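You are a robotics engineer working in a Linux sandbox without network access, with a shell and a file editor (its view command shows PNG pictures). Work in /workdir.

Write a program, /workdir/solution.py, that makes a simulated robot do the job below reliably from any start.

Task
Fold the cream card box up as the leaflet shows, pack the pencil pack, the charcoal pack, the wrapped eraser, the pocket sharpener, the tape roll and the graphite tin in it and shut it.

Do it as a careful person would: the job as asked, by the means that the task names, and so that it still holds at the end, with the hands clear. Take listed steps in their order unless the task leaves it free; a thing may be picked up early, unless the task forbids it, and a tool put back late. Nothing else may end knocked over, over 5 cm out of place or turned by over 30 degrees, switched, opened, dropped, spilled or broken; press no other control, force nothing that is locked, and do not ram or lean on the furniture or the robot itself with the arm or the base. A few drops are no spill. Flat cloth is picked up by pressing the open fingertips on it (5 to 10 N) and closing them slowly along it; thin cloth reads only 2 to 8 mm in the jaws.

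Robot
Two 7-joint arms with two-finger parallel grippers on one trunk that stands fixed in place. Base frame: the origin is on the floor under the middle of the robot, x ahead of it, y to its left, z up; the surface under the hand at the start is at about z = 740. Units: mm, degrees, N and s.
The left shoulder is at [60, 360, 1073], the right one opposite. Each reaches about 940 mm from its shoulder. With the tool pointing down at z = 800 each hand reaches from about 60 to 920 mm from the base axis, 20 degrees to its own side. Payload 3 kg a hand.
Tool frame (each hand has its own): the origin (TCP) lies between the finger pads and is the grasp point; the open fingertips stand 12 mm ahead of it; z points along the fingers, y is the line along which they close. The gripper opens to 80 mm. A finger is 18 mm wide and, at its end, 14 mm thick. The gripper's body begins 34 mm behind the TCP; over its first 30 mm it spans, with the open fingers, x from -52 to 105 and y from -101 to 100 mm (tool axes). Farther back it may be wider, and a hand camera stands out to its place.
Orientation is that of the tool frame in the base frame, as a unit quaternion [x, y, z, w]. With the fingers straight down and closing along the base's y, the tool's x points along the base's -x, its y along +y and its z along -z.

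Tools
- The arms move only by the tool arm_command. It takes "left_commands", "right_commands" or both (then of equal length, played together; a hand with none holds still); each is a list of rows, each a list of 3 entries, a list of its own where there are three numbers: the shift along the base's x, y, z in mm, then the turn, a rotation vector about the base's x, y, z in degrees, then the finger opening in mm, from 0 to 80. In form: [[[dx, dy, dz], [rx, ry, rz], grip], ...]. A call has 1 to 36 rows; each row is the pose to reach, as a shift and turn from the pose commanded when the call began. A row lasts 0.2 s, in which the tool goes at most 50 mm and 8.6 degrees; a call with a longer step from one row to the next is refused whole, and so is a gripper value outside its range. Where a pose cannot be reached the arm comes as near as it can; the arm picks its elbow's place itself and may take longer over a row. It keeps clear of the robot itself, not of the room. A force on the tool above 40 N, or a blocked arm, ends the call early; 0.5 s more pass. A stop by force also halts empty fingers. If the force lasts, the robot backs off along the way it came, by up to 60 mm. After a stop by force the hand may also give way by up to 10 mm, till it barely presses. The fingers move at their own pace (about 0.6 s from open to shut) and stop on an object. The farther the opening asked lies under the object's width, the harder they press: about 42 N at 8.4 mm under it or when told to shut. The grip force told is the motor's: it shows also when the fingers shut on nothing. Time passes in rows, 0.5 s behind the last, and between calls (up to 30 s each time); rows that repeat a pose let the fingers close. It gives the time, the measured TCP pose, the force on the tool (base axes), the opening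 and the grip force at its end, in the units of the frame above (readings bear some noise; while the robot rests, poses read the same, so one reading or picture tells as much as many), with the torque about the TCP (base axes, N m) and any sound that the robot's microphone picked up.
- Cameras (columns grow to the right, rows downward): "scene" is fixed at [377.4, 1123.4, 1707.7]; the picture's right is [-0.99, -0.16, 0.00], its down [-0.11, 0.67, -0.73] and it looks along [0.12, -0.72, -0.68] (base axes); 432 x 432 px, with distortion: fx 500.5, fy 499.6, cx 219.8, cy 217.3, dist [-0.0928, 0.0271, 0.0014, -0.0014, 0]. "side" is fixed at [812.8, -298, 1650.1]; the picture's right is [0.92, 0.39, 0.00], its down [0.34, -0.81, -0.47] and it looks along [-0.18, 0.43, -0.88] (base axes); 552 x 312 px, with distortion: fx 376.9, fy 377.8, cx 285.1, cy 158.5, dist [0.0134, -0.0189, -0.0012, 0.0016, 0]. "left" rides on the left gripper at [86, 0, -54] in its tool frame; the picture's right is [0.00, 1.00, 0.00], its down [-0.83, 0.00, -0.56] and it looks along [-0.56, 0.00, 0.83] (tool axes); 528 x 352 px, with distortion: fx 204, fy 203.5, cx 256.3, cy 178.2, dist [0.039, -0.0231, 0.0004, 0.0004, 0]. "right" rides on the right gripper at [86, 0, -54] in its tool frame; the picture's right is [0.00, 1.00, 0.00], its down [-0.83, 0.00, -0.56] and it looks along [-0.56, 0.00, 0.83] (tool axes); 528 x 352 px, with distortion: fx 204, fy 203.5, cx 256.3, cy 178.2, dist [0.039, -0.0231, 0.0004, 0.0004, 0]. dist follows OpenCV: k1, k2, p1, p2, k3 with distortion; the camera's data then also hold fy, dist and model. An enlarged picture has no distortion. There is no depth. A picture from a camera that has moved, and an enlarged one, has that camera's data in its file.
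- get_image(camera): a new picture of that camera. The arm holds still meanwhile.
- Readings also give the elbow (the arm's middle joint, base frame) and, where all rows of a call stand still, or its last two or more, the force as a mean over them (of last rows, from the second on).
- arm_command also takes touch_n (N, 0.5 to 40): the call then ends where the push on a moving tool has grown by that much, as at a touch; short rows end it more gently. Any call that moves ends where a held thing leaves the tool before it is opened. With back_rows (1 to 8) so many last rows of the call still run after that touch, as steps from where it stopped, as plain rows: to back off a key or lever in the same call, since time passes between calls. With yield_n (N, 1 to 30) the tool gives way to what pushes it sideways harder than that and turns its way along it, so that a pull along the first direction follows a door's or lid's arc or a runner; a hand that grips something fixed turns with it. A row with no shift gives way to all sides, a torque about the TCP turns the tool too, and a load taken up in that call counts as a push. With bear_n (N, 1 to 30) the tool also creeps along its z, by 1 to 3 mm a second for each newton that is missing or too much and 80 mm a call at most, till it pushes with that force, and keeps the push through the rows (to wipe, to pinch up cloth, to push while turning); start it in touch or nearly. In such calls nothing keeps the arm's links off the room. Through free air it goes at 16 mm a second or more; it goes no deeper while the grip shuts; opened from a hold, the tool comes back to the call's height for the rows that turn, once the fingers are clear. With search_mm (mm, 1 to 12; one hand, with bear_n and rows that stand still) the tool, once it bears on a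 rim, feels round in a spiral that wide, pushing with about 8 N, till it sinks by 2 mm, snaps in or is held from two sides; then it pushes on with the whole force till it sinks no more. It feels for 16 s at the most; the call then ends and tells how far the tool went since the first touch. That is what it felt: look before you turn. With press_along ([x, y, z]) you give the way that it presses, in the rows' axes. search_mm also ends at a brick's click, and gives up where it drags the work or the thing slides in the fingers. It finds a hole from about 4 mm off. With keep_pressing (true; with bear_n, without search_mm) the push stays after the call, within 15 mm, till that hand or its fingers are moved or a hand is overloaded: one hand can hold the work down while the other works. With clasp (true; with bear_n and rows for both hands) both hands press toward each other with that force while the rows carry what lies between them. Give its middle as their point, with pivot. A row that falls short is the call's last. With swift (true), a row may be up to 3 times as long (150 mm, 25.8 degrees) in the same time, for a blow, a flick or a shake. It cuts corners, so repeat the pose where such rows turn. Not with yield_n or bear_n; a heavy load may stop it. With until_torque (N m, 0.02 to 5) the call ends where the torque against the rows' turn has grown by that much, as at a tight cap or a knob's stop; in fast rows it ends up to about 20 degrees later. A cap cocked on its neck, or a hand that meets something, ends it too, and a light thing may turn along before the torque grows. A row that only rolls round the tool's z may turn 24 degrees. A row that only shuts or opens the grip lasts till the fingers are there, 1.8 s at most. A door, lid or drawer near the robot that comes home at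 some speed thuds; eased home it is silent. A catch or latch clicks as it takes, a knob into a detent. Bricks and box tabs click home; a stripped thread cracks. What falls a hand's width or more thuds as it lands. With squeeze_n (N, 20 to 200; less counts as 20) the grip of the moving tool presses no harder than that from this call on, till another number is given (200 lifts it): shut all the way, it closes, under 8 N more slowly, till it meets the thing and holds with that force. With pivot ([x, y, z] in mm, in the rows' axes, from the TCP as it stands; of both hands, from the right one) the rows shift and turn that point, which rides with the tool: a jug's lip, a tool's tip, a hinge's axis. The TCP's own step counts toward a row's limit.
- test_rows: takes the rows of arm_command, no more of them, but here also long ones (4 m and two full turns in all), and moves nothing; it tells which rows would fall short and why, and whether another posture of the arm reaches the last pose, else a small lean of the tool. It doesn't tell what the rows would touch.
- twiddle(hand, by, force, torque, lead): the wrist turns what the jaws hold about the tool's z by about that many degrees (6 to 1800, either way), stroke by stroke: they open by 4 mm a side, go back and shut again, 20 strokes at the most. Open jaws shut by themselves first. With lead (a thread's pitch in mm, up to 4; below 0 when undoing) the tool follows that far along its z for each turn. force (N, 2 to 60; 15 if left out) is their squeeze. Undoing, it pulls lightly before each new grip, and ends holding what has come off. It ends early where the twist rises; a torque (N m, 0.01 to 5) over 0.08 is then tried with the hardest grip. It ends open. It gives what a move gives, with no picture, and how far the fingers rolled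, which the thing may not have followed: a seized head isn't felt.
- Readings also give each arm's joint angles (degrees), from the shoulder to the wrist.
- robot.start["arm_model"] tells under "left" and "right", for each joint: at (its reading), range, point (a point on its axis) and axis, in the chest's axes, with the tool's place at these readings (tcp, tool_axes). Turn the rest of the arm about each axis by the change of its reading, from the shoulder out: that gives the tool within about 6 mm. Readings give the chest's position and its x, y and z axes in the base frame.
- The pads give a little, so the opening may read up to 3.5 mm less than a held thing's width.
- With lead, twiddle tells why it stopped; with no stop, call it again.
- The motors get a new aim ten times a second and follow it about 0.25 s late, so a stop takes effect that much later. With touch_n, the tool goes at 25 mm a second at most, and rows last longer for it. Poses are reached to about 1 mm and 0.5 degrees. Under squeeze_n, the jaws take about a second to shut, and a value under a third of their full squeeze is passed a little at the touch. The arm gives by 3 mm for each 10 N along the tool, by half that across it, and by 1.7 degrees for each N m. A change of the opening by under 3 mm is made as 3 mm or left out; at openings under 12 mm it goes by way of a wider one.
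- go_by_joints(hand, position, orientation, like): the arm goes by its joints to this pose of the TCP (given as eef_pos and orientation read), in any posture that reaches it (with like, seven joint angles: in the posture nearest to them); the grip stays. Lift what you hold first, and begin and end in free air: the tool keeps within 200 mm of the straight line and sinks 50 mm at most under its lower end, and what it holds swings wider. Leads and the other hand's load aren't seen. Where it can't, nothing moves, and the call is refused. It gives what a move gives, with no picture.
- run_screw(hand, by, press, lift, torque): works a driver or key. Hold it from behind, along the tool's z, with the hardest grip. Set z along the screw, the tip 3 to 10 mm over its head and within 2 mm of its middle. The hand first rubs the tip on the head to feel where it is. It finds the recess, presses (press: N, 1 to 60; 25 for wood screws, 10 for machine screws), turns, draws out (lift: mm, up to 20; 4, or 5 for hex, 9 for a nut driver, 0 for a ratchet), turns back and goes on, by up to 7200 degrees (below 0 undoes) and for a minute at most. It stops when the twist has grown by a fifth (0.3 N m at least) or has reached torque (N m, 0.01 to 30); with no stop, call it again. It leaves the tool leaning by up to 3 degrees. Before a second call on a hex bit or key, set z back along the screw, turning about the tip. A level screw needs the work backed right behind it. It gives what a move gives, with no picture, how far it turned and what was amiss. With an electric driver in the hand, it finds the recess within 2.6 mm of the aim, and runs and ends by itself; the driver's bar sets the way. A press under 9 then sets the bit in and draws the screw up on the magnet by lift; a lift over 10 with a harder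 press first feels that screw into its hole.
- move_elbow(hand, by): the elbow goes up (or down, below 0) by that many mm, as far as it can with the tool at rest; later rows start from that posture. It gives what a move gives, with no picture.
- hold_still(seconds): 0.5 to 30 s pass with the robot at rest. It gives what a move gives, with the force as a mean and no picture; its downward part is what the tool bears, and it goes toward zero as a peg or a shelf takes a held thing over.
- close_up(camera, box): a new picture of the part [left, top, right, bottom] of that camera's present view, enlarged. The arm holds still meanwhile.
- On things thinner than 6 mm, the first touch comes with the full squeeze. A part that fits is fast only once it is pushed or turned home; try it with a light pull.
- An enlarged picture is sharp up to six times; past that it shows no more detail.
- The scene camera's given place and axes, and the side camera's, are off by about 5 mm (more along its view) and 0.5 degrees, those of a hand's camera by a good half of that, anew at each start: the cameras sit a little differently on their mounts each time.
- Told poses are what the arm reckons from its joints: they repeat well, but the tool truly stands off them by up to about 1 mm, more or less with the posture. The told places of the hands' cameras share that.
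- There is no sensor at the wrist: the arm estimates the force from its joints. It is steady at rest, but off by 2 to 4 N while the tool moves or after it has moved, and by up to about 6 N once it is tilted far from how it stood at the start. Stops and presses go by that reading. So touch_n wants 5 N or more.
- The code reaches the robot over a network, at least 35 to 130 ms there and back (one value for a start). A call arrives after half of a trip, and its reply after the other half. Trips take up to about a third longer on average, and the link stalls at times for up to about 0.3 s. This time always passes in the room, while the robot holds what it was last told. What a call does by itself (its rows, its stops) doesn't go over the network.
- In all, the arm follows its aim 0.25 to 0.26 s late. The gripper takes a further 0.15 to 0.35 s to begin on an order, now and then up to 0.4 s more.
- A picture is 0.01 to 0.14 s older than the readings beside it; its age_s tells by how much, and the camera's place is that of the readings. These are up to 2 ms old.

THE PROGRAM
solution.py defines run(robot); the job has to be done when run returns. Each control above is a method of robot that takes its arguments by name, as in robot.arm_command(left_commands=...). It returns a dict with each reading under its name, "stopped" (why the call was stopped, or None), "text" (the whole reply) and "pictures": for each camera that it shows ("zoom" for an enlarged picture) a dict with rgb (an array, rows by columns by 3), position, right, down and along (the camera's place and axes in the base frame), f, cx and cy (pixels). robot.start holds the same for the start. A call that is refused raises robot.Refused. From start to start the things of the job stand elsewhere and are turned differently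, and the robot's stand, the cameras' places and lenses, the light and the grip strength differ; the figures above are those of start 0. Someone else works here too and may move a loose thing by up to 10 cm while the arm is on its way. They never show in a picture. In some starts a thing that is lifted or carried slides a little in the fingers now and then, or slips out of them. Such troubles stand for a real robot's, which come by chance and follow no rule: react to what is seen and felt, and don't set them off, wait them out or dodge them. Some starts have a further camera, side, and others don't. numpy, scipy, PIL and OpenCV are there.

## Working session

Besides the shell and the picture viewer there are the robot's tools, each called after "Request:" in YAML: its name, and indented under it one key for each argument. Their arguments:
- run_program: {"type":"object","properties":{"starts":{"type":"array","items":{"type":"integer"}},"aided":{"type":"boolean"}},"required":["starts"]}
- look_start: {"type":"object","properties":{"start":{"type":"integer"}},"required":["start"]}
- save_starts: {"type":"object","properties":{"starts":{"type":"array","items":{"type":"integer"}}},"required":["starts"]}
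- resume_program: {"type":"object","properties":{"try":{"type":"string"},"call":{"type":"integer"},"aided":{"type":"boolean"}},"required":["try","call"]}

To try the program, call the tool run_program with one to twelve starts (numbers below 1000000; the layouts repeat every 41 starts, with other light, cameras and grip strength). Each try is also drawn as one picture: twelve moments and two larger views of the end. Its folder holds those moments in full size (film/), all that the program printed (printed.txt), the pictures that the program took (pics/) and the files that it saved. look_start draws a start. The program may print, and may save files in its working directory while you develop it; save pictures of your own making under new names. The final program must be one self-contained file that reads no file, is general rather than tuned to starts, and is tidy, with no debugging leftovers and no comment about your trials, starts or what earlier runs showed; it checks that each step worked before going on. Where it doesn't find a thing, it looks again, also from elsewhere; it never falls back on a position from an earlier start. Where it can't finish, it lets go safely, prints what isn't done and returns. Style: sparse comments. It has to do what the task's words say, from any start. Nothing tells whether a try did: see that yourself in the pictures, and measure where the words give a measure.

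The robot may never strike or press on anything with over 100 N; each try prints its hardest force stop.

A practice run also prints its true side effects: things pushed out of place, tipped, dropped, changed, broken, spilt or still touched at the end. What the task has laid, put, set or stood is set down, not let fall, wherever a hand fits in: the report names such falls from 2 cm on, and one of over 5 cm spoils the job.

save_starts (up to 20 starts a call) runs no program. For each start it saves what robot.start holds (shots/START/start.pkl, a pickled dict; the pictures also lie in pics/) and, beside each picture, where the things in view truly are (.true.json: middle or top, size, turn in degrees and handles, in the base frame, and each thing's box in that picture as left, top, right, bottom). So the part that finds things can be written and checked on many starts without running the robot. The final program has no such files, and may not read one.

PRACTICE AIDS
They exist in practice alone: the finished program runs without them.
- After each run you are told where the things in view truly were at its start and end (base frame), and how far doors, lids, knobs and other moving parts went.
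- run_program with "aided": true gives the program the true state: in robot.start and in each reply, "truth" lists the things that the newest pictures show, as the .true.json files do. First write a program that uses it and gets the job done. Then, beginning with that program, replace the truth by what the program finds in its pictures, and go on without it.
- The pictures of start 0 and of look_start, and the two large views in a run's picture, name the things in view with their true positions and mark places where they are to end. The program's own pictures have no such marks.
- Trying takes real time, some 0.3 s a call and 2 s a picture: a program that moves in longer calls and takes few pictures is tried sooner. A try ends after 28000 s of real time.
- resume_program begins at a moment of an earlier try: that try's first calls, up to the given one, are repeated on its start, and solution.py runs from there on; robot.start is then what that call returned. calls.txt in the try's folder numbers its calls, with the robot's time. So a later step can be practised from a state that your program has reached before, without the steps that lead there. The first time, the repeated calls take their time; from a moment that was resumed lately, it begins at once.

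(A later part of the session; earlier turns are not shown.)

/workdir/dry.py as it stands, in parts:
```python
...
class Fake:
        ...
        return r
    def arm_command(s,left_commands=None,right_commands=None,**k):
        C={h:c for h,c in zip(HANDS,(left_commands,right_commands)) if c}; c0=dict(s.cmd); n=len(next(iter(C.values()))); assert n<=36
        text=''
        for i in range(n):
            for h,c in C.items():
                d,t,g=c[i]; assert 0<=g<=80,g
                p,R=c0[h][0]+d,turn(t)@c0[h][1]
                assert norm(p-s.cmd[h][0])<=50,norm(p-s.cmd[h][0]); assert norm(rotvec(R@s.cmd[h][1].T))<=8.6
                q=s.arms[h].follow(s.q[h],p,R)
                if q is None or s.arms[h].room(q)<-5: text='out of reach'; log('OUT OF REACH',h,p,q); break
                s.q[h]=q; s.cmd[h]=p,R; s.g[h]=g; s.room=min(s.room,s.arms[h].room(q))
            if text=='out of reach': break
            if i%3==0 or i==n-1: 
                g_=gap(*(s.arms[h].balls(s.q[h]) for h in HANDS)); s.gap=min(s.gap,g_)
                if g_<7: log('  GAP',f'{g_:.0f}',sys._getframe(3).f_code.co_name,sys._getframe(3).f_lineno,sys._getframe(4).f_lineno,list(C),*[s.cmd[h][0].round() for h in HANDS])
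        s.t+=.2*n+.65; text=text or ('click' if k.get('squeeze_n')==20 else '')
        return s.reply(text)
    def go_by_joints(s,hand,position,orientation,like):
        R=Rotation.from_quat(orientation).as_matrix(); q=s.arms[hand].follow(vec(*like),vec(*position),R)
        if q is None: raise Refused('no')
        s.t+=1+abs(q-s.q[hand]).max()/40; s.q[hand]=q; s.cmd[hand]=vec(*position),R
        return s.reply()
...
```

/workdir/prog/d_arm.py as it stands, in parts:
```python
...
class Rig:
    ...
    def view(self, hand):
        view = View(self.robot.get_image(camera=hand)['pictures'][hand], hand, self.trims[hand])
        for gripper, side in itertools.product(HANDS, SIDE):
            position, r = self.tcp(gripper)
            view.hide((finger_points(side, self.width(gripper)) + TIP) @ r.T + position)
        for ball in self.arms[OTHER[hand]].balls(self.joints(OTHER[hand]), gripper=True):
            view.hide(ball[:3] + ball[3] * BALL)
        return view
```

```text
Stopped because the box was not held down in its place. Not done: fold the left back ear; fold the right back ear; fold the left front ear; fold the right front ear; roll the front wall over; pack the pencil pack; pack the charcoal pack; pack the wrapped eraser; pack the pocket sharpener; pack the tape roll; pack the graphite tin; raise the lid; fold the flap; raise the wings; fold the left wing in; fold the right wing in; bend the lid; shut the lid

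start 46: the program ran to its end; ended at 900 s after 485 calls; force stops 1, the hardest at 40 N; side effects: none; picture: runs/068_start46/film.png
truly, at the start (base frame, mm): cream card box middle [485.0, 79.0, 741.0], turned -68.0 degrees; pencil pack middle [612.0, -286.0, 753.0], turned -104.0 degrees; cream card box inside top [487.0, 80.0, 743.0], turned -68.0 degrees; charcoal pack middle [555.0, -262.0, 753.0], turned -104.0 degrees; wrapped eraser middle [505.0, -210.0, 753.0], turned -104.0 degrees; pocket sharpener middle [481.0, -303.0, 755.0], turned -104.0 degrees; tape roll middle [443.0, -194.0, 754.0], turned -104.0 degrees; graphite tin middle [419.0, -287.0, 754.0], turned -104.0 degrees; cream card box lid middle [667.0, 151.0, 741.0], turned to 0.0 degrees (shut 90.0, open 0.0); cream card box back wall middle [578.0, 116.0, 741.0], turned to -0.0 degrees (shut 90.0, open 0.0); cream card box lid flap middle [751.0, 185.0, 741.0], turned to 0.0 degrees (shut 90.0, open 0.0); cream card box right lid wing middle [712.0, 45.0, 741.0], turned to 0.0 degrees (shut 90.0, open 0.0); cream card box left lid wing middle [627.0, 259.0, 741.0], turned to 0.0 degrees (shut 90.0, open 0.0); cream card box right back ear middle [624.0, 0.0, 741.0], turned to 0.0 degrees (shut 90.0, open 0.0); cream card box left back ear middle [532.0, 232.0, 741.0], turned to 0.0 degrees (shut 90.0, open 0.0); goods tray middle [520.0, -263.0, 746.0], turned -104.0 degrees
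truly, at the end (base frame, mm): cream card box middle [514.0, 197.0, 741.0], turned -15.0 degrees; pencil pack middle [524.0, 234.0, 751.0], turned -15.0 degrees; cream card box inside top [515.0, 199.0, 743.0], turned -15.0 degrees; charcoal pack middle [523.0, 233.0, 768.0], turned -15.0 degrees; wrapped eraser middle [468.0, 167.0, 751.0], turned -13.0 degrees; pocket sharpener middle [537.0, 148.0, 753.0], turned -14.0 degrees; tape roll middle [475.0, 201.0, 752.0], turned -14.0 degrees; graphite tin middle [547.0, 186.0, 752.0], turned -19.0 degrees; cream card box back wall middle [534.0, 272.0, 765.0], turned to 87.5 degrees (shut 90.0, open 0.0); cream card box right back ear middle [606.0, 249.0, 765.0], turned to 89.4 degrees (shut 90.0, open 0.0); cream card box left back ear middle [461.0, 288.0, 765.0], turned to 89.4 degrees (shut 90.0, open 0.0); cream card box lid middle [516.0, 204.0, 785.0], turned to 95.0 degrees (shut 90.0, open 0.0); cream card box wall top middle [495.0, 126.0, 789.0], turned to 78.9 degrees (shut 90.0, open 0.0); cream card box front wall middle [494.0, 123.0, 765.0], turned to 89.5 degrees (shut 90.0, open 0.0); cream card box inner wall middle [496.0, 130.0, 767.0], turned to 100.1 degrees (shut 90.0, open 0.0); cream card box lid flap middle [497.0, 134.0, 763.0], turned to 84.7 degrees (shut 90.0, open 0.0)
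truly, parts that move: cream card box lid turns from 90 (shut) to 0 (open) degrees: 0 at the start, -1.2 to 95 on the way, 95 at the end; cream card box back wall turns from 90 (shut) to 0 (open) degrees: -0 at the start, -1 to 90.6 on the way, 87.5 at the end; cream card box lid flap turns from 90 (shut) to 0 (open) degrees: 0 at the start, 0 to 112.6 on the way, 84.7 at the end; cream card box right lid wing turns from 90 (shut) to 0 (open) degrees: 0 at the start, 0 to 157.8 on the way, 90.8 at the end; cream card box left lid wing turns from 90 (shut) to 0 (open) degrees: 0 at the start, 0 to 159.3 on the way, 91.2 at the end; cream card box right back ear turns from 90 (shut) to 0 (open) degrees: 0 at the start, -66.4 to 150.7 on the way, 89.4 at the end; cream card box left back ear turns from 90 (shut) to 0 (open) degrees: 0 at the start, -66.2 to 150.8 on the way, 89.4 at the end; cream card box right side turns from 90 (shut) to 0 (open) degrees: 0 at the start, 0 to 157.2 on the way, 90 at the end
The box is folded, packed and shut.

start 53: the program ran to its end; ended at 903 s after 489 calls; force stops 0; side effects: none; picture: runs/068_start53/film.png
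truly, at the start (base frame, mm): cream card box middle [418.0, 202.0, 741.0], turned -110.0 degrees; pencil pack middle [513.0, -132.0, 753.0], turned 78.0 degrees; cream card box inside top [419.0, 201.0, 743.0], turned -110.0 degrees; charcoal pack middle [571.0, -155.0, 753.0], turned 78.0 degrees; wrapped eraser middle [623.0, -205.0, 753.0], turned 78.0 degrees; pocket sharpener middle [643.0, -111.0, 755.0], turned 78.0 degrees; tape roll middle [685.0, -218.0, 754.0], turned 78.0 degrees; graphite tin middle [705.0, -125.0, 754.0], turned 78.0 degrees; cream card box back wall middle [512.0, 168.0, 741.0], turned to -0.0 degrees (shut 90.0, open 0.0); cream card box left back ear middle [553.0, 286.0, 741.0], turned to 0.0 degrees (shut 90.0, open 0.0); cream card box left side middle [460.0, 320.0, 741.0], turned to 0.0 degrees (shut 90.0, open 0.0); cream card box lid middle [601.0, 136.0, 741.0], turned to 0.0 degrees (shut 90.0, open 0.0); cream card box right back ear middle [469.0, 50.0, 741.0], turned to 0.0 degrees (shut 90.0, open 0.0); cream card box right side middle [375.0, 84.0, 741.0], turned to 0.0 degrees (shut 90.0, open 0.0); cream card box front wall middle [323.0, 235.0, 741.0], turned to -0.0 degrees (shut 90.0, open 0.0); cream card box left lid wing middle [643.0, 243.0, 741.0], turned to 0.0 degrees (shut 90.0, open 0.0)
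truly, at the end (base frame, mm): cream card box middle [509.0, 194.0, 741.0], turned -15.0 degrees; pencil pack middle [520.0, 230.0, 751.0], turned 166.0 degrees; cream card box inside top [510.0, 195.0, 743.0], turned -15.0 degrees; charcoal pack middle [520.0, 229.0, 768.0], turned 167.0 degrees; wrapped eraser middle [463.0, 160.0, 751.0], turned 167.0 degrees; pocket sharpener middle [537.0, 143.0, 753.0], turned 164.0 degrees; tape roll middle [476.0, 193.0, 752.0], turned 168.0 degrees; graphite tin middle [545.0, 182.0, 752.0], turned 165.0 degrees; cream card box back wall middle [529.0, 269.0, 765.0], turned to 87.4 degrees (shut 90.0, open 0.0); cream card box left back ear middle [455.0, 284.0, 765.0], turned to 89.4 degrees (shut 90.0, open 0.0); cream card box right back ear middle [600.0, 246.0, 765.0], turned to 89.4 degrees (shut 90.0, open 0.0); cream card box lid middle [511.0, 200.0, 786.0], turned to 94.5 degrees (shut 90.0, open 0.0); cream card box wall top middle [491.0, 122.0, 789.0], turned to 79.8 degrees (shut 90.0, open 0.0); cream card box front wall middle [490.0, 119.0, 765.0], turned to 89.5 degrees (shut 90.0, open 0.0); cream card box inner wall middle [492.0, 126.0, 767.0], turned to 99.2 degrees (shut 90.0, open 0.0); cream card box lid flap middle [493.0, 130.0, 764.0], turned to 85.2 degrees (shut 90.0, open 0.0)
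truly, parts that move: cream card box back wall turns from 90 (shut) to 0 (open) degrees: -0 at the start, -2.9 to 90.6 on the way, 87.4 at the end; cream card box left back ear turns from 90 (shut) to 0 (open) degrees: 0 at the start, -65.1 to 151.6 on the way, 89.4 at the end; cream card box left side turns from 90 (shut) to 0 (open) degrees: 0 at the start, 0 to 157.2 on the way, 90.1 at the end; cream card box lid turns from 90 (shut) to 0 (open) degrees: 0 at the start, -2 to 94.5 on the way, 94.5 at the end; cream card box right back ear turns from 90 (shut) to 0 (open) degrees: 0 at the start, -64.2 to 150.9 on the way, 89.4 at the end; cream card box right side turns from 90 (shut) to 0 (open) degrees: 0 at the start, 0 to 156.3 on the way, 90.1 at the end; cream card box front wall turns from 90 (shut) to 0 (open) degrees: -0 at the start, -0 to 90.5 on the way, 89.5 at the end; cream card box left lid wing turns from 90 (shut) to 0 (open) degrees: 0 at the start, 0 to 157.9 on the way, 91.2 at the end
The box is folded, packed and shut.

start 59: the program ran to its end; ended at 884 s after 486 calls; force stops 0; side effects: none; picture: runs/068_start59/film.png
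truly, at the start (base frame, mm): cream card box middle [536.0, 234.0, 741.0], turned -98.0 degrees; pencil pack middle [615.0, -216.0, 753.0], turned -133.0 degrees; cream card box inside top [538.0, 234.0, 743.0], turned -98.0 degrees; charcoal pack middle [577.0, -167.0, 753.0], turned -133.0 degrees; wrapped eraser middle [557.0, -98.0, 753.0], turned -133.0 degrees; pocket sharpener middle [492.0, -168.0, 755.0], turned -133.0 degrees; tape roll middle [510.0, -54.0, 754.0], turned -133.0 degrees; graphite tin middle [445.0, -125.0, 754.0], turned -133.0 degrees; cream card box front wall middle [437.0, 248.0, 741.0], turned to -0.0 degrees (shut 90.0, open 0.0); goods tray middle [545.0, -152.0, 746.0], turned -133.0 degrees; cream card box wall top middle [410.0, 252.0, 741.0], turned to -0.0 degrees (shut 90.0, open 0.0); cream card box inner wall middle [384.0, 256.0, 741.0], turned to -0.0 degrees (shut 90.0, open 0.0); cream card box right side middle [519.0, 110.0, 741.0], turned to 0.0 degrees (shut 90.0, open 0.0); cream card box right front ear middle [417.0, 125.0, 741.0], turned to -0.0 degrees (shut 90.0, open 0.0); cream card box back wall middle [635.0, 221.0, 741.0], turned to -0.0 degrees (shut 90.0, open 0.0); cream card box left side middle [553.0, 358.0, 741.0], turned to 0.0 degrees (shut 90.0, open 0.0)
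truly, at the end (base frame, mm): cream card box middle [515.0, 195.0, 741.0], turned -14.0 degrees; cream card box inside top [515.0, 196.0, 743.0], turned -14.0 degrees; wrapped eraser middle [468.0, 159.0, 751.0], turned 167.0 degrees; pocket sharpener middle [542.0, 145.0, 753.0], turned 165.0 degrees; tape roll middle [476.0, 203.0, 752.0], turned 166.0 degrees; graphite tin middle [552.0, 181.0, 752.0], turned 165.0 degrees; cream card box back wall middle [533.0, 270.0, 765.0], turned to 87.4 degrees (shut 90.0, open 0.0); cream card box right back ear middle [605.0, 248.0, 765.0], turned to 89.4 degrees (shut 90.0, open 0.0); cream card box left back ear middle [459.0, 284.0, 765.0], turned to 89.4 degrees (shut 90.0, open 0.0); cream card box lid middle [516.0, 201.0, 786.0], turned to 94.4 degrees (shut 90.0, open 0.0); cream card box wall top middle [497.0, 123.0, 789.0], turned to 80.0 degrees (shut 90.0, open 0.0); cream card box front wall middle [496.0, 120.0, 765.0], turned to 89.5 degrees (shut 90.0, open 0.0); cream card box inner wall middle [498.0, 127.0, 767.0], turned to 99.0 degrees (shut 90.0, open 0.0); cream card box lid flap middle [499.0, 131.0, 765.0], turned to 85.3 degrees (shut 90.0, open 0.0); cream card box left front ear middle [427.0, 141.0, 765.0], turned to 89.6 degrees (shut 90.0, open 0.0); cream card box right front ear middle [567.0, 106.0, 765.0], turned to 89.6 degrees (shut 90.0, open 0.0)
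truly, parts that move: cream card box front wall turns from 90 (shut) to 0 (open) degrees: -0 at the start, -0 to 90.5 on the way, 89.5 at the end; cream card box wall top turns from 90 (shut) to 0 (open) degrees: -0 at the start, -0 to 97.5 on the way, 80 at the end; cream card box inner wall turns from 90 (shut) to 0 (open) degrees: -0 at the start, -0 to 108.8 on the way, 99 at the end; cream card box right side turns from 90 (shut) to 0 (open) degrees: 0 at the start, 0 to 156.9 on the way, 90 at the end; cream card box right front ear turns from 90 (shut) to 0 (open) degrees: -0 at the start, -63 to 151.9 on the way, 89.6 at the end; cream card box back wall turns from 90 (shut) to 0 (open) degrees: -0 at the start, -1.5 to 90.6 on the way, 87.4 at the end; cream card box left side turns from 90 (shut) to 0 (open) degrees: 0 at the start, 0 to 157.3 on the way, 90 at the end; cream card box left back ear turns from 90 (shut) to 0 (open) degrees: 0 at the start, -65.8 to 151.3 on the way, 89.4 at the end
The box is folded, packed and shut.

start 67: the program ran to its end; ended at 1030 s after 550 calls; force stops 2, the hardest at 41 N; side effects: none; picture: runs/068_start67/film.png
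truly, at the start (base frame, mm): cream card box middle [475.0, 154.0, 741.0], turned -90.0 degrees; pencil pack middle [463.0, -252.0, 753.0], turned -176.0 degrees; cream card box inside top [477.0, 154.0, 743.0], turned -90.0 degrees; charcoal pack middle [468.0, -190.0, 753.0], turned -176.0 degrees; wrapped eraser middle [502.0, -126.0, 753.0], turned -176.0 degrees; pocket sharpener middle [406.0, -133.0, 755.0], turned -176.0 degrees; tape roll middle [497.0, -62.0, 754.0], turned -176.0 degrees; graphite tin middle [402.0, -69.0, 754.0], turned -176.0 degrees; cream card box lid middle [670.0, 154.0, 741.0], turned to 0.0 degrees (shut 90.0, open 0.0); cream card box left lid wing middle [673.0, 269.0, 741.0], turned to 0.0 degrees (shut 90.0, open 0.0); cream card box back wall middle [575.0, 154.0, 741.0], turned to -0.0 degrees (shut 90.0, open 0.0); cream card box lid flap middle [761.0, 154.0, 741.0], turned to 0.0 degrees (shut 90.0, open 0.0); cream card box left back ear middle [575.0, 279.0, 741.0], turned to 0.0 degrees (shut 90.0, open 0.0); cream card box right lid wing middle [673.0, 39.0, 741.0], turned to 0.0 degrees (shut 90.0, open 0.0); box leaflet middle [917.0, 216.0, 873.0], turned -81.0 degrees; cream card box right back ear middle [575.0, 29.0, 741.0], turned to 0.0 degrees (shut 90.0, open 0.0)
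truly, at the end (base frame, mm): cream card box middle [519.0, 199.0, 741.0], turned -16.0 degrees; pencil pack middle [530.0, 236.0, 751.0], turned 165.0 degrees; cream card box inside top [520.0, 201.0, 743.0], turned -16.0 degrees; charcoal pack middle [529.0, 236.0, 768.0], turned 165.0 degrees; wrapped eraser middle [472.0, 167.0, 751.0], turned 165.0 degrees; pocket sharpener middle [543.0, 151.0, 753.0], turned 163.0 degrees; tape roll middle [481.0, 206.0, 752.0], turned 166.0 degrees; graphite tin middle [553.0, 186.0, 752.0], turned 164.0 degrees; cream card box back wall middle [540.0, 274.0, 765.0], turned to 87.5 degrees (shut 90.0, open 0.0); cream card box right back ear middle [611.0, 250.0, 765.0], turned to 89.4 degrees (shut 90.0, open 0.0); cream card box left back ear middle [467.0, 291.0, 765.0], turned to 89.4 degrees (shut 90.0, open 0.0); cream card box lid middle [521.0, 206.0, 786.0], turned to 94.7 degrees (shut 90.0, open 0.0); cream card box wall top middle [499.0, 129.0, 789.0], turned to 79.8 degrees (shut 90.0, open 0.0); cream card box front wall middle [498.0, 126.0, 765.0], turned to 89.5 degrees (shut 90.0, open 0.0); cream card box inner wall middle [500.0, 132.0, 767.0], turned to 99.2 degrees (shut 90.0, open 0.0); cream card box lid flap middle [501.0, 137.0, 764.0], turned to 85.1 degrees (shut 90.0, open 0.0)
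truly, parts that move: cream card box lid turns from 90 (shut) to 0 (open) degrees: 0 at the start, -1.2 to 94.7 on the way, 94.7 at the end; cream card box left lid wing turns from 90 (shut) to 0 (open) degrees: 0 at the start, 0 to 159.5 on the way, 92.3 at the end; cream card box back wall turns from 90 (shut) to 0 (open) degrees: -0 at the start, -2 to 90.6 on the way, 87.5 at the end; cream card box lid flap turns from 90 (shut) to 0 (open) degrees: 0 at the start, 0 to 115.4 on the way, 85.1 at the end; cream card box left back ear turns from 90 (shut) to 0 (open) degrees: 0 at the start, -65.2 to 151.1 on the way, 89.4 at the end; cream card box right lid wing turns from 90 (shut) to 0 (open) degrees: 0 at the start, 0 to 159.7 on the way, 91.4 at the end; cream card box right back ear turns from 90 (shut) to 0 (open) degrees: 0 at the start, -66.2 to 151.1 on the way, 89.4 at the end; cream card box left side turns from 90 (shut) to 0 (open) degrees: 0 at the start, 0 to 157.2 on the way, 90 at the end
The box is folded, packed and shut.

start 69: the program ran to its end; ended at 729 s after 391 calls; force stops 0; side effects: none; picture: runs/068_start69/film.png
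truly, at the start (base frame, mm): cream card box middle [556.0, 38.0, 741.0], turned -94.0 degrees; pencil pack middle [512.0, -417.0, 753.0], turned -147.0 degrees; cream card box inside top [558.0, 37.0, 743.0], turned -94.0 degrees; charcoal pack middle [487.0, -360.0, 753.0], turned -147.0 degrees; wrapped eraser middle [485.0, -288.0, 753.0], turned -147.0 degrees; pocket sharpener middle [405.0, -341.0, 755.0], turned -147.0 degrees; tape roll middle [449.0, -235.0, 754.0], turned -146.0 degrees; graphite tin middle [369.0, -288.0, 754.0], turned -147.0 degrees; cream card box front wall middle [456.0, 44.0, 741.0], turned to -0.0 degrees (shut 90.0, open 0.0); cream card box wall top middle [429.0, 46.0, 741.0], turned to -0.0 degrees (shut 90.0, open 0.0); cream card box inner wall middle [403.0, 48.0, 741.0], turned to -0.0 degrees (shut 90.0, open 0.0); cream card box left front ear middle [463.0, 169.0, 741.0], turned to -0.0 degrees (shut 90.0, open 0.0); cream card box right front ear middle [445.0, -80.0, 741.0], turned to -0.0 degrees (shut 90.0, open 0.0); cream card box left side middle [565.0, 162.0, 741.0], turned to 0.0 degrees (shut 90.0, open 0.0); cream card box right side middle [548.0, -87.0, 741.0], turned to 0.0 degrees (shut 90.0, open 0.0); goods tray middle [460.0, -338.0, 746.0], turned -147.0 degrees
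truly, at the end (base frame, mm): cream card box middle [521.0, 200.0, 741.0], turned 0.0 degrees; pencil pack middle [519.0, 241.0, 751.0], turned 180.0 degrees; cream card box inside top [521.0, 202.0, 743.0], turned 0.0 degrees; charcoal pack middle [518.0, 240.0, 768.0], turned 180.0 degrees; wrapped eraser middle [481.0, 154.0, 751.0], turned -180.0 degrees; pocket sharpener middle [561.0, 163.0, 753.0], turned -180.0 degrees; tape roll middle [481.0, 200.0, 752.0], turned 179.0 degrees; graphite tin middle [369.0, -288.0, 754.0], turned -146.0 degrees; cream card box wall top middle [521.0, 126.0, 789.0], turned to 78.8 degrees (shut 90.0, open 0.0); cream card box inner wall middle [521.0, 130.0, 767.0], turned to 100.1 degrees (shut 90.0, open 0.0); cream card box front wall middle [521.0, 123.0, 765.0], turned to 89.5 degrees (shut 90.0, open 0.0); cream card box left front ear middle [448.0, 127.0, 765.0], turned to 89.6 degrees (shut 90.0, open 0.0); cream card box right front ear middle [593.0, 126.0, 765.0], turned to 89.6 degrees (shut 90.0, open 0.0); cream card box left side middle [420.0, 200.0, 765.0], turned to 90.0 degrees (shut 90.0, open 0.0); cream card box right side middle [623.0, 199.0, 765.0], turned to 90.0 degrees (shut 90.0, open 0.0); cream card box left back ear middle [447.0, 275.0, 765.0], turned to 86.2 degrees (shut 90.0, open 0.0)
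truly, parts that move: cream card box front wall turns from 90 (shut) to 0 (open) degrees: -0 at the start, -0 to 90.5 on the way, 89.5 at the end; cream card box wall top turns from 90 (shut) to 0 (open) degrees: -0 at the start, -0 to 97.7 on the way, 78.8 at the end; cream card box inner wall turns from 90 (shut) to 0 (open) degrees: -0 at the start, -0 to 109.6 on the way, 100.1 at the end; cream card box left front ear turns from 90 (shut) to 0 (open) degrees: -0 at the start, -61.8 to 151.8 on the way, 89.6 at the end; cream card box right front ear turns from 90 (shut) to 0 (open) degrees: -0 at the start, -61.8 to 151.7 on the way, 89.6 at the end; cream card box left side turns from 90 (shut) to 0 (open) degrees: 0 at the start, 0 to 156.7 on the way, 90 at the end; cream card box right side turns from 90 (shut) to 0 (open) degrees: 0 at the start, 0 to 156.8 on the way, 90 at the end; cream card box right back ear turns from 90 (shut) to 0 (open) degrees: 0 at the start, -65.4 to 150.9 on the way, 85.9 at the end
Stopped because the arms have no room. Not done: pack the graphite tin; raise the lid; fold the flap; raise the wings; fold the left wing in; fold the right wing in; bend the lid; shut the lid

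start 70: the program ran to its end; ended at 899 s after 492 calls; force stops 0; side effects: none; picture: runs/068_start70/film.png
truly, at the start (base frame, mm): cream card box middle [544.0, 139.0, 741.0], turned -90.0 degrees; pencil pack middle [488.0, -350.0, 753.0], turned -179.0 degrees; cream card box inside top [546.0, 139.0, 743.0], turned -90.0 degrees; charcoal pack middle [497.0, -287.0, 753.0], turned -179.0 degrees; wrapped eraser middle [534.0, -226.0, 753.0], turned -179.0 degrees; pocket sharpener middle [438.0, -228.0, 755.0], turned -179.0 degrees; tape roll middle [532.0, -162.0, 754.0], turned -179.0 degrees; graphite tin middle [436.0, -164.0, 754.0], turned -179.0 degrees; cream card box back wall middle [645.0, 138.0, 741.0], turned to -0.0 degrees (shut 90.0, open 0.0); cream card box right back ear middle [644.0, 13.0, 741.0], turned to 0.0 degrees (shut 90.0, open 0.0); cream card box right side middle [544.0, 13.0, 741.0], turned to 0.0 degrees (shut 90.0, open 0.0); goods tray middle [486.0, -255.0, 746.0], turned -179.0 degrees; cream card box lid middle [740.0, 138.0, 741.0], turned to 0.0 degrees (shut 90.0, open 0.0); cream card box front wall middle [444.0, 139.0, 741.0], turned to -0.0 degrees (shut 90.0, open 0.0); cream card box left back ear middle [644.0, 263.0, 741.0], turned to 0.0 degrees (shut 90.0, open 0.0); cream card box left side middle [545.0, 264.0, 741.0], turned to 0.0 degrees (shut 90.0, open 0.0)
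truly, at the end (base frame, mm): cream card box middle [516.0, 198.0, 741.0], turned -15.0 degrees; pencil pack middle [529.0, 237.0, 751.0], turned 165.0 degrees; cream card box inside top [517.0, 200.0, 743.0], turned -15.0 degrees; charcoal pack middle [530.0, 236.0, 768.0], turned 165.0 degrees; wrapped eraser middle [469.0, 163.0, 751.0], turned 166.0 degrees; pocket sharpener middle [544.0, 150.0, 753.0], turned 164.0 degrees; tape roll middle [480.0, 207.0, 752.0], turned 167.0 degrees; graphite tin middle [553.0, 185.0, 752.0], turned 164.0 degrees; cream card box back wall middle [536.0, 273.0, 765.0], turned to 87.5 degrees (shut 90.0, open 0.0); cream card box right back ear middle [608.0, 250.0, 765.0], turned to 89.4 degrees (shut 90.0, open 0.0); cream card box left back ear middle [463.0, 288.0, 765.0], turned to 89.4 degrees (shut 90.0, open 0.0); cream card box lid middle [518.0, 205.0, 786.0], turned to 94.8 degrees (shut 90.0, open 0.0); cream card box wall top middle [497.0, 127.0, 789.0], turned to 79.7 degrees (shut 90.0, open 0.0); cream card box front wall middle [496.0, 124.0, 765.0], turned to 89.5 degrees (shut 90.0, open 0.0); cream card box inner wall middle [498.0, 131.0, 767.0], turned to 99.2 degrees (shut 90.0, open 0.0); cream card box lid flap middle [499.0, 135.0, 764.0], turned to 84.9 degrees (shut 90.0, open 0.0)
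truly, parts that move: cream card box back wall turns from 90 (shut) to 0 (open) degrees: -0 at the start, -0.7 to 90.6 on the way, 87.5 at the end; cream card box right back ear turns from 90 (shut) to 0 (open) degrees: 0 at the start, -65.2 to 151.8 on the way, 89.4 at the end; cream card box right side turns from 90 (shut) to 0 (open) degrees: 0 at the start, 0 to 157.5 on the way, 90.1 at the end; cream card box lid turns from 90 (shut) to 0 (open) degrees: 0 at the start, -0.9 to 94.8 on the way, 94.8 at the end; cream card box front wall turns from 90 (shut) to 0 (open) degrees: -0 at the start, -0 to 90.5 on the way, 89.5 at the end; cream card box left back ear turns from 90 (shut) to 0 (open) degrees: 0 at the start, -65.7 to 151.6 on the way, 89.4 at the end; cream card box left side turns from 90 (shut) to 0 (open) degrees: 0 at the start, 0 to 157.2 on the way, 90.1 at the end; cream card box left front ear turns from 90 (shut) to 0 (open) degrees: -0 at the start, -62.6 to 151.8 on the way, 89.6 at the end
The box is folded, packed and shut.

start 72: the program ran to its end; ended at 995 s after 514 calls; force stops 0; side effects: none; picture: runs/068_start72/film.png
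truly, at the start (base frame, mm): cream card box middle [587.0, 102.0, 741.0], turned -80.0 degrees; pencil pack middle [629.0, -273.0, 753.0], turned -100.0 degrees; cream card box inside top [589.0, 102.0, 743.0], turned -80.0 degrees; charcoal pack middle [570.0, -253.0, 753.0], turned -100.0 degrees; wrapped eraser middle [516.0, -205.0, 753.0], turned -100.0 degrees; pocket sharpener middle [499.0, -299.0, 755.0], turned -100.0 degrees; tape roll middle [453.0, -194.0, 754.0], turned -100.0 degrees; graphite tin middle [436.0, -288.0, 754.0], turned -100.0 degrees; cream card box front wall middle [488.0, 84.0, 741.0], turned to -0.0 degrees (shut 90.0, open 0.0); cream card box wall top middle [462.0, 80.0, 741.0], turned to -0.0 degrees (shut 90.0, open 0.0); cream card box inner wall middle [436.0, 75.0, 741.0], turned to -0.0 degrees (shut 90.0, open 0.0); cream card box right front ear middle [508.0, -39.0, 741.0], turned to -0.0 degrees (shut 90.0, open 0.0); cream card box right side middle [609.0, -22.0, 741.0], turned to 0.0 degrees (shut 90.0, open 0.0); cream card box left front ear middle [464.0, 207.0, 741.0], turned to -0.0 degrees (shut 90.0, open 0.0); cream card box left side middle [565.0, 225.0, 741.0], turned to 0.0 degrees (shut 90.0, open 0.0); cream card box back wall middle [686.0, 119.0, 741.0], turned to -0.0 degrees (shut 90.0, open 0.0)
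truly, at the end (base frame, mm): cream card box middle [517.0, 194.0, 741.0], turned -15.0 degrees; pencil pack middle [527.0, 229.0, 751.0], turned -16.0 degrees; cream card box inside top [518.0, 195.0, 743.0], turned -15.0 degrees; charcoal pack middle [526.0, 228.0, 768.0], turned -16.0 degrees; wrapped eraser middle [470.0, 164.0, 751.0], turned -14.0 degrees; pocket sharpener middle [541.0, 145.0, 753.0], turned -16.0 degrees; tape roll middle [477.0, 199.0, 752.0], turned -14.0 degrees; graphite tin middle [551.0, 182.0, 752.0], turned -17.0 degrees; cream card box back wall middle [538.0, 269.0, 765.0], turned to 87.5 degrees (shut 90.0, open 0.0); cream card box right back ear middle [609.0, 245.0, 765.0], turned to 89.4 degrees (shut 90.0, open 0.0); cream card box left back ear middle [464.0, 284.0, 765.0], turned to 89.4 degrees (shut 90.0, open 0.0); cream card box lid middle [519.0, 201.0, 786.0], turned to 94.9 degrees (shut 90.0, open 0.0); cream card box wall top middle [498.0, 123.0, 789.0], turned to 80.0 degrees (shut 90.0, open 0.0); cream card box front wall middle [497.0, 120.0, 765.0], turned to 89.5 degrees (shut 90.0, open 0.0); cream card box inner wall middle [499.0, 126.0, 767.0], turned to 99.0 degrees (shut 90.0, open 0.0); cream card box lid flap middle [500.0, 131.0, 763.0], turned to 84.8 degrees (shut 90.0, open 0.0)
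truly, parts that move: cream card box front wall turns from 90 (shut) to 0 (open) degrees: -0 at the start, -0 to 90.5 on the way, 89.5 at the end; cream card box wall top turns from 90 (shut) to 0 (open) degrees: -0 at the start, -0 to 97.5 on the way, 80 at the end; cream card box inner wall turns from 90 (shut) to 0 (open) degrees: -0 at the start, -0 to 108.4 on the way, 99 at the end; cream card box right front ear turns from 90 (shut) to 0 (open) degrees: -0 at the start, -61.2 to 152.4 on the way, 89.6 at the end; cream card box right side turns from 90 (shut) to 0 (open) degrees: 0 at the start, 0 to 156.9 on the way, 90.1 at the end; cream card box left front ear turns from 90 (shut) to 0 (open) degrees: -0 at the start, -61.8 to 151.6 on the way, 89.6 at the end; cream card box left side turns from 90 (shut) to 0 (open) degrees: 0 at the start, 0 to 157 on the way, 90.1 at the end; cream card box back wall turns from 90 (shut) to 0 (open) degrees: -0 at the start, -2.4 to 90.6 on the way, 87.5 at the end
The box is folded, packed and shut.

start 73: the program ran to its end; ended at 903 s after 472 calls; force stops 0; side effects: none; picture: runs/068_start73/film.png
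truly, at the start (base frame, mm): cream card box middle [501.0, 239.0, 741.0], turned -117.0 degrees; pencil pack middle [680.0, -123.0, 753.0], turned -73.0 degrees; cream card box inside top [503.0, 239.0, 743.0], turned -117.0 degrees; charcoal pack middle [618.0, -131.0, 753.0], turned -73.0 degrees; wrapped eraser middle [549.0, -112.0, 753.0], turned -73.0 degrees; pocket sharpener middle [576.0, -204.0, 755.0], turned -73.0 degrees; tape roll middle [487.0, -130.0, 754.0], turned -73.0 degrees; graphite tin middle [515.0, -222.0, 754.0], turned -73.0 degrees; cream card box right back ear middle [534.0, 83.0, 741.0], turned to 0.0 degrees (shut 90.0, open 0.0); cream card box back wall middle [591.0, 194.0, 741.0], turned to -0.0 degrees (shut 90.0, open 0.0); cream card box right side middle [445.0, 127.0, 741.0], turned to 0.0 degrees (shut 90.0, open 0.0); cream card box right lid wing middle [627.0, 48.0, 741.0], turned to 0.0 degrees (shut 90.0, open 0.0); cream card box lid middle [676.0, 152.0, 741.0], turned to 0.0 degrees (shut 90.0, open 0.0); cream card box front wall middle [411.0, 284.0, 741.0], turned to -0.0 degrees (shut 90.0, open 0.0); cream card box right front ear middle [354.0, 173.0, 741.0], turned to -0.0 degrees (shut 90.0, open 0.0); cream card box left back ear middle [646.0, 306.0, 741.0], turned to 0.0 degrees (shut 90.0, open 0.0)
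truly, at the end (base frame, mm): cream card box middle [519.0, 196.0, 741.0], turned -15.0 degrees; pencil pack middle [529.0, 233.0, 751.0], turned -16.0 degrees; cream card box inside top [519.0, 197.0, 743.0], turned -15.0 degrees; charcoal pack middle [525.0, 233.0, 768.0], turned -16.0 degrees; wrapped eraser middle [473.0, 166.0, 751.0], turned -13.0 degrees; pocket sharpener middle [541.0, 147.0, 753.0], turned -16.0 degrees; tape roll middle [481.0, 203.0, 752.0], turned -13.0 degrees; graphite tin middle [553.0, 186.0, 752.0], turned -17.0 degrees; cream card box back wall middle [539.0, 271.0, 765.0], turned to 87.4 degrees (shut 90.0, open 0.0); cream card box left back ear middle [466.0, 286.0, 765.0], turned to 89.4 degrees (shut 90.0, open 0.0); cream card box right back ear middle [610.0, 247.0, 765.0], turned to 89.4 degrees (shut 90.0, open 0.0); cream card box lid middle [521.0, 203.0, 786.0], turned to 94.2 degrees (shut 90.0, open 0.0); cream card box wall top middle [499.0, 125.0, 789.0], turned to 79.8 degrees (shut 90.0, open 0.0); cream card box front wall middle [498.0, 122.0, 765.0], turned to 89.5 degrees (shut 90.0, open 0.0); cream card box inner wall middle [500.0, 129.0, 767.0], turned to 99.2 degrees (shut 90.0, open 0.0); cream card box lid flap middle [502.0, 133.0, 765.0], turned to 85.5 degrees (shut 90.0, open 0.0)
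truly, parts that move: cream card box right back ear turns from 90 (shut) to 0 (open) degrees: 0 at the start, -63.8 to 150.8 on the way, 89.4 at the end; cream card box back wall turns from 90 (shut) to 0 (open) degrees: -0 at the start, -2.1 to 90.6 on the way, 87.4 at the end; cream card box right side turns from 90 (shut) to 0 (open) degrees: 0 at the start, 0 to 156.3 on the way, 90.1 at the end; cream card box right lid wing turns from 90 (shut) to 0 (open) degrees: 0 at the start, 0 to 156.1 on the way, 89.1 at the end; cream card box lid turns from 90 (shut) to 0 (open) degrees: 0 at the start, -1.1 to 94.2 on the way, 94.2 at the end; cream card box front wall turns from 90 (shut) to 0 (open) degrees: -0 at the start, -0.5 to 90.5 on the way, 89.5 at the end; cream card box right front ear turns from 90 (shut) to 0 (open) degrees: -0 at the start, -63.2 to 152.2 on the way, 89.6 at the end; cream card box left back ear turns from 90 (shut) to 0 (open) degrees: 0 at the start, -66.2 to 152.2 on the way, 89.4 at the end
The box is folded, packed and shut.

start 75: the program ran to its end; ended at 993 s after 500 calls; force stops 0; side effects: none; picture: runs/068_start75/film.png
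truly, at the start (base frame, mm): cream card box middle [479.0, -44.0, 741.0], turned 16.0 degrees; pencil pack middle [408.0, -387.0, 753.0], turned 110.0 degrees; cream card box inside top [479.0, -42.0, 743.0], turned 16.0 degrees; charcoal pack middle [469.0, -375.0, 753.0], turned 110.0 degrees; wrapped eraser middle [540.0, -391.0, 753.0], turned 110.0 degrees; pocket sharpener middle [507.0, -300.0, 755.0], turned 110.0 degrees; tape roll middle [600.0, -369.0, 754.0], turned 110.0 degrees; graphite tin middle [568.0, -279.0, 754.0], turned 110.0 degrees; goods tray middle [497.0, -355.0, 746.0], turned 110.0 degrees; cream card box right side middle [599.0, -9.0, 741.0], turned to 0.0 degrees (shut 90.0, open 0.0); cream card box right front ear middle [628.0, -108.0, 741.0], turned to -0.0 degrees (shut 90.0, open 0.0); cream card box right back ear middle [571.0, 87.0, 741.0], turned to 0.0 degrees (shut 90.0, open 0.0); cream card box front wall middle [507.0, -140.0, 741.0], turned to -0.0 degrees (shut 90.0, open 0.0); cream card box back wall middle [451.0, 52.0, 741.0], turned to -0.0 degrees (shut 90.0, open 0.0); cream card box wall top middle [514.0, -166.0, 741.0], turned to -0.0 degrees (shut 90.0, open 0.0); cream card box inner wall middle [522.0, -191.0, 741.0], turned to -0.0 degrees (shut 90.0, open 0.0)
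truly, at the end (base frame, mm): cream card box middle [514.0, 197.0, 741.0], turned -15.0 degrees; pencil pack middle [522.0, 234.0, 751.0], turned 166.0 degrees; cream card box inside top [514.0, 198.0, 743.0], turned -15.0 degrees; charcoal pack middle [522.0, 235.0, 768.0], turned 166.0 degrees; wrapped eraser middle [467.0, 164.0, 751.0], turned 167.0 degrees; pocket sharpener middle [540.0, 147.0, 753.0], turned 164.0 degrees; tape roll middle [475.0, 198.0, 752.0], turned 168.0 degrees; graphite tin middle [547.0, 185.0, 752.0], turned 167.0 degrees; cream card box back wall middle [534.0, 272.0, 765.0], turned to 87.4 degrees (shut 90.0, open 0.0); cream card box right back ear middle [605.0, 249.0, 765.0], turned to 89.4 degrees (shut 90.0, open 0.0); cream card box left back ear middle [460.0, 287.0, 765.0], turned to 89.4 degrees (shut 90.0, open 0.0); cream card box lid middle [515.0, 204.0, 786.0], turned to 94.3 degrees (shut 90.0, open 0.0); cream card box wall top middle [495.0, 126.0, 789.0], turned to 80.0 degrees (shut 90.0, open 0.0); cream card box front wall middle [494.0, 123.0, 765.0], turned to 89.5 degrees (shut 90.0, open 0.0); cream card box inner wall middle [496.0, 129.0, 767.0], turned to 99.0 degrees (shut 90.0, open 0.0); cream card box lid flap middle [497.0, 134.0, 765.0], turned to 85.4 degrees (shut 90.0, open 0.0)
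truly, parts that move: cream card box right side turns from 90 (shut) to 0 (open) degrees: 0 at the start, 0 to 157.6 on the way, 90 at the end; cream card box right front ear turns from 90 (shut) to 0 (open) degrees: -0 at the start, -63.2 to 151.6 on the way, 89.6 at the end; cream card box right back ear turns from 90 (shut) to 0 (open) degrees: 0 at the start, -65.6 to 150.8 on the way, 89.4 at the end; cream card box front wall turns from 90 (shut) to 0 (open) degrees: -0 at the start, -0 to 90.5 on the way, 89.5 at the end; cream card box back wall turns from 90 (shut) to 0 (open) degrees: -0 at the start, -2.3 to 90.6 on the way, 87.4 at the end; cream card box wall top turns from 90 (shut) to 0 (open) degrees: -0 at the start, -0 to 97.5 on the way, 80 at the end; cream card box inner wall turns from 90 (shut) to 0 (open) degrees: -0 at the start, -0 to 108.8 on the way, 99 at the end; cream card box right lid wing turns from 90 (shut) to 0 (open) degrees: 0 at the start, 0 to 157.8 on the way, 91.4 at the end
The box is folded, packed and shut.
```

```bash
cd /workdir; ls runs/068_start40; tail -95 runs/068_start40/calls.txt | tr '\n' ';' | sed 's/arm_command/A/g; s/get_image/I/g; s/go_by_joints/J/g'; echo; ls runs/068_start40/pics | grep png | tr '\n' ' '; echo; tail -60 runs/068_start69/calls.txt | tr '\n' ';' | sed 's/arm_command/A/g; s/get_image/I/g; s/go_by_joints/J/g'
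```

```text
calls.txt
film
film.png
pics
printed.txt
solution.py
68 128.4 s A;69 130.3 s A;70 131.7 s A;71 132.9 s A;72 133.0 s I;73 134.4 s A;74 136.4 s A;75 138.3 s A;76 140.1 s A;77 141.5 s A;78 142.7 s A;79 146.8 s A;80 149.1 s A;81 152.5 s A;82 154.1 s A;83 160.2 s A;84 161.4 s A;85 162.6 s A;86 163.8 s A;87 164.9 s A;88 165.9 s A;89 166.9 s A;90 171.6 s A;91 175.2 s A;92 176.8 s A;93 176.8 s I;94 176.9 s I;95 187.6 s J;96 191.8 s J;97 193.3 s A;98 193.4 s I;99 193.4 s I;100 194.9 s A;101 196.9 s A;102 198.9 s A;103 200.2 s A;104 202.2 s A;105 203.3 s A;106 207.4 s J;107 210.7 s J;108 210.8 s I;109 210.9 s I;110 212.8 s J;111 215.0 s J;112 215.1 s I;113 215.2 s I;114 222.0 s J;115 227.1 s J;116 228.0 s A;117 228.1 s I;118 228.2 s I;119 229.7 s A;120 231.6 s A;121 233.6 s A;122 235.0 s A;123 236.9 s A;124 238.1 s A;125 242.1 s J;126 245.5 s J;127 245.6 s I;128 245.6 s I;129 247.6 s J;130 250.6 s J;131 250.6 s I;132 250.7 s I;133 257.3 s J;134 262.4 s J;135 263.4 s A;136 263.4 s I;137 263.5 s I;138 265.0 s A;139 267.0 s A;140 268.9 s A;141 270.3 s A;142 273.0 s A;143 274.2 s A;144 278.2 s J;145 281.6 s J;146 281.7 s I;147 281.8 s I;148 283.8 s J;149 286.8 s J;150 286.9 s I;151 286.9 s I;152 293.6 s J;153 298.7 s J;154 300.4 s A;155 300.5 s I;156 300.6 s I;157 302.7 s A;158 304.6 s A;159 306.6 s A;160 308.0 s A;161 309.9 s A;162 311.1 s A;
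000_left.png 000_right.png 000_scene.png 000_side.png 002_left.png 003_right.png 005_left.png 006_right.png 009_left.png 010_right.png 012_left.png 013_right.png 016_right.png 021_left.png 022_right.png 031_right.png 060_left.png 061_right.png 066_left.png 067_right.png 076_left.png 077_right.png 082_left.png 083_right.png 090_left.png 116_left.png 117_right.png 122_left.png 123_right.png 134_left.png 135_right.png 138_left.png 139_right.png 144_left.png 145_right.png 155_left.png 156_right.png 160_left.png 161_right.png 166_left.png 167_right.png 177_left.png 178_right.png 181_left.png 182_right.png 187_left.png 188_right.png 
332 614.9 s J;333 616.9 s J;334 617.0 s I;335 617.1 s I;336 619.1 s J;337 622.1 s J;338 622.2 s I;339 622.2 s I;340 636.2 s J;341 637.9 s A;342 638.0 s I;343 638.1 s I;344 639.6 s A;345 641.2 s A;346 643.2 s A;347 645.0 s A;348 646.8 s A;349 648.2 s A;350 648.2 s I;351 648.3 s I;352 651.7 s J;353 653.8 s J;354 653.9 s I;355 654.0 s I;356 656.2 s J;357 658.8 s J;358 658.9 s I;359 659.0 s I;360 685.7 s J;361 686.7 s A;362 686.8 s I;363 686.9 s I;364 689.2 s A;365 690.8 s A;366 692.8 s A;367 698.2 s A;368 699.9 s A;369 701.3 s A;370 701.4 s I;371 701.5 s I;372 704.9 s J;373 706.3 s J;374 706.4 s I;375 706.5 s I;376 708.9 s J;377 710.3 s J;378 710.4 s I;379 710.5 s I;380 717.0 s J;381 718.0 s A;382 718.0 s I;383 718.1 s I;384 719.7 s A;385 721.2 s A;386 723.4 s A;387 726.2 s A;388 727.8 s A;389 729.2 s A;390 729.3 s I;391 729.4 s I;
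```

View /workdir/runs/068_start40/film.png

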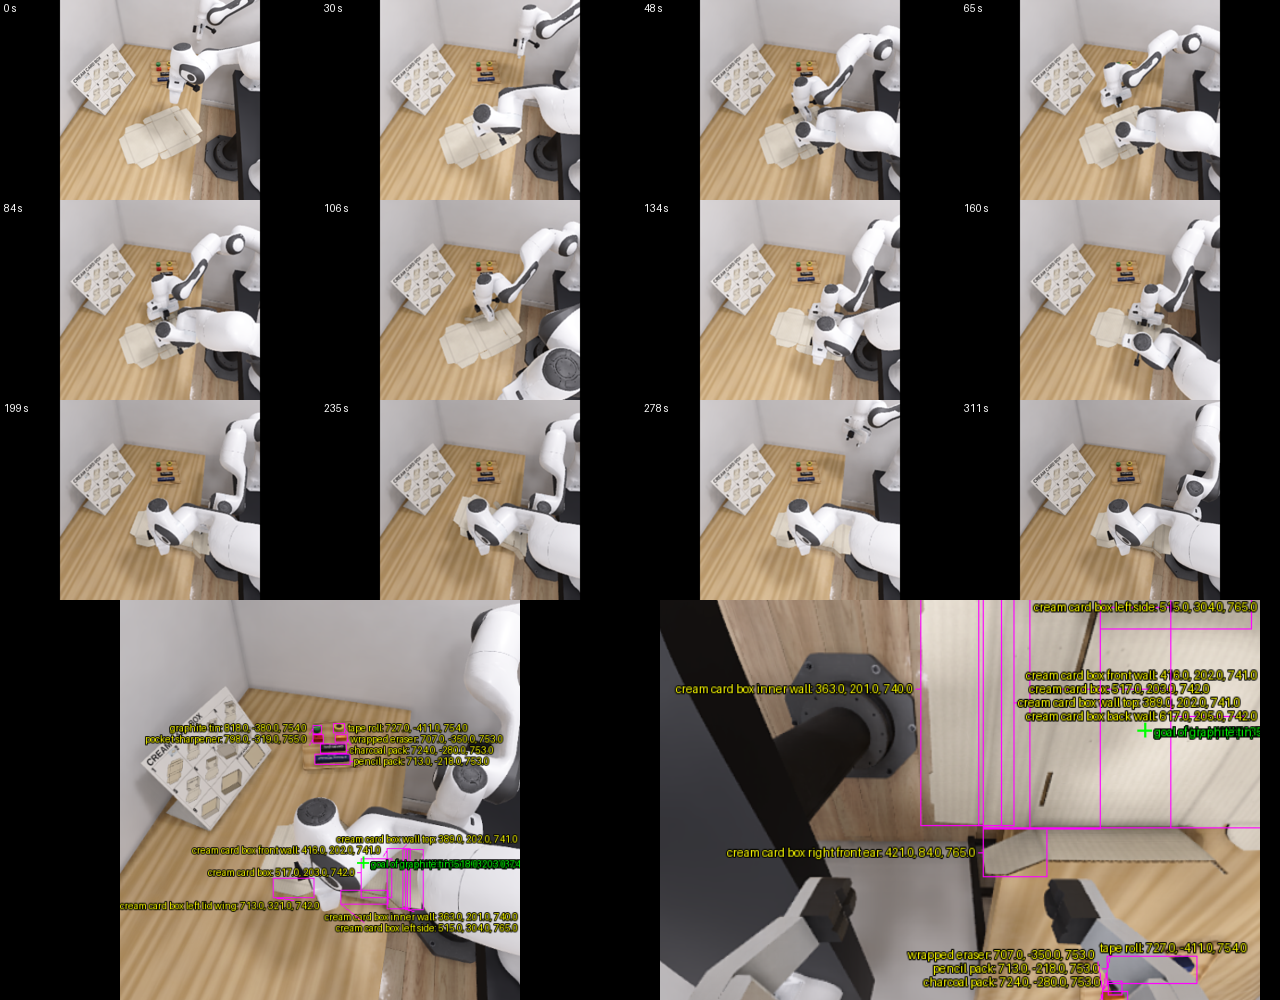

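Request:
save_starts:
  starts: [40,69]

```text
shots/40: start.pkl, pics/000_scene.true.json, pics/000_right.true.json, pics/000_left.true.json, pics/000_side.true.json
shots/69: start.pkl, pics/000_scene.true.json, pics/000_right.true.json, pics/000_left.true.json, pics/000_side.true.json
```

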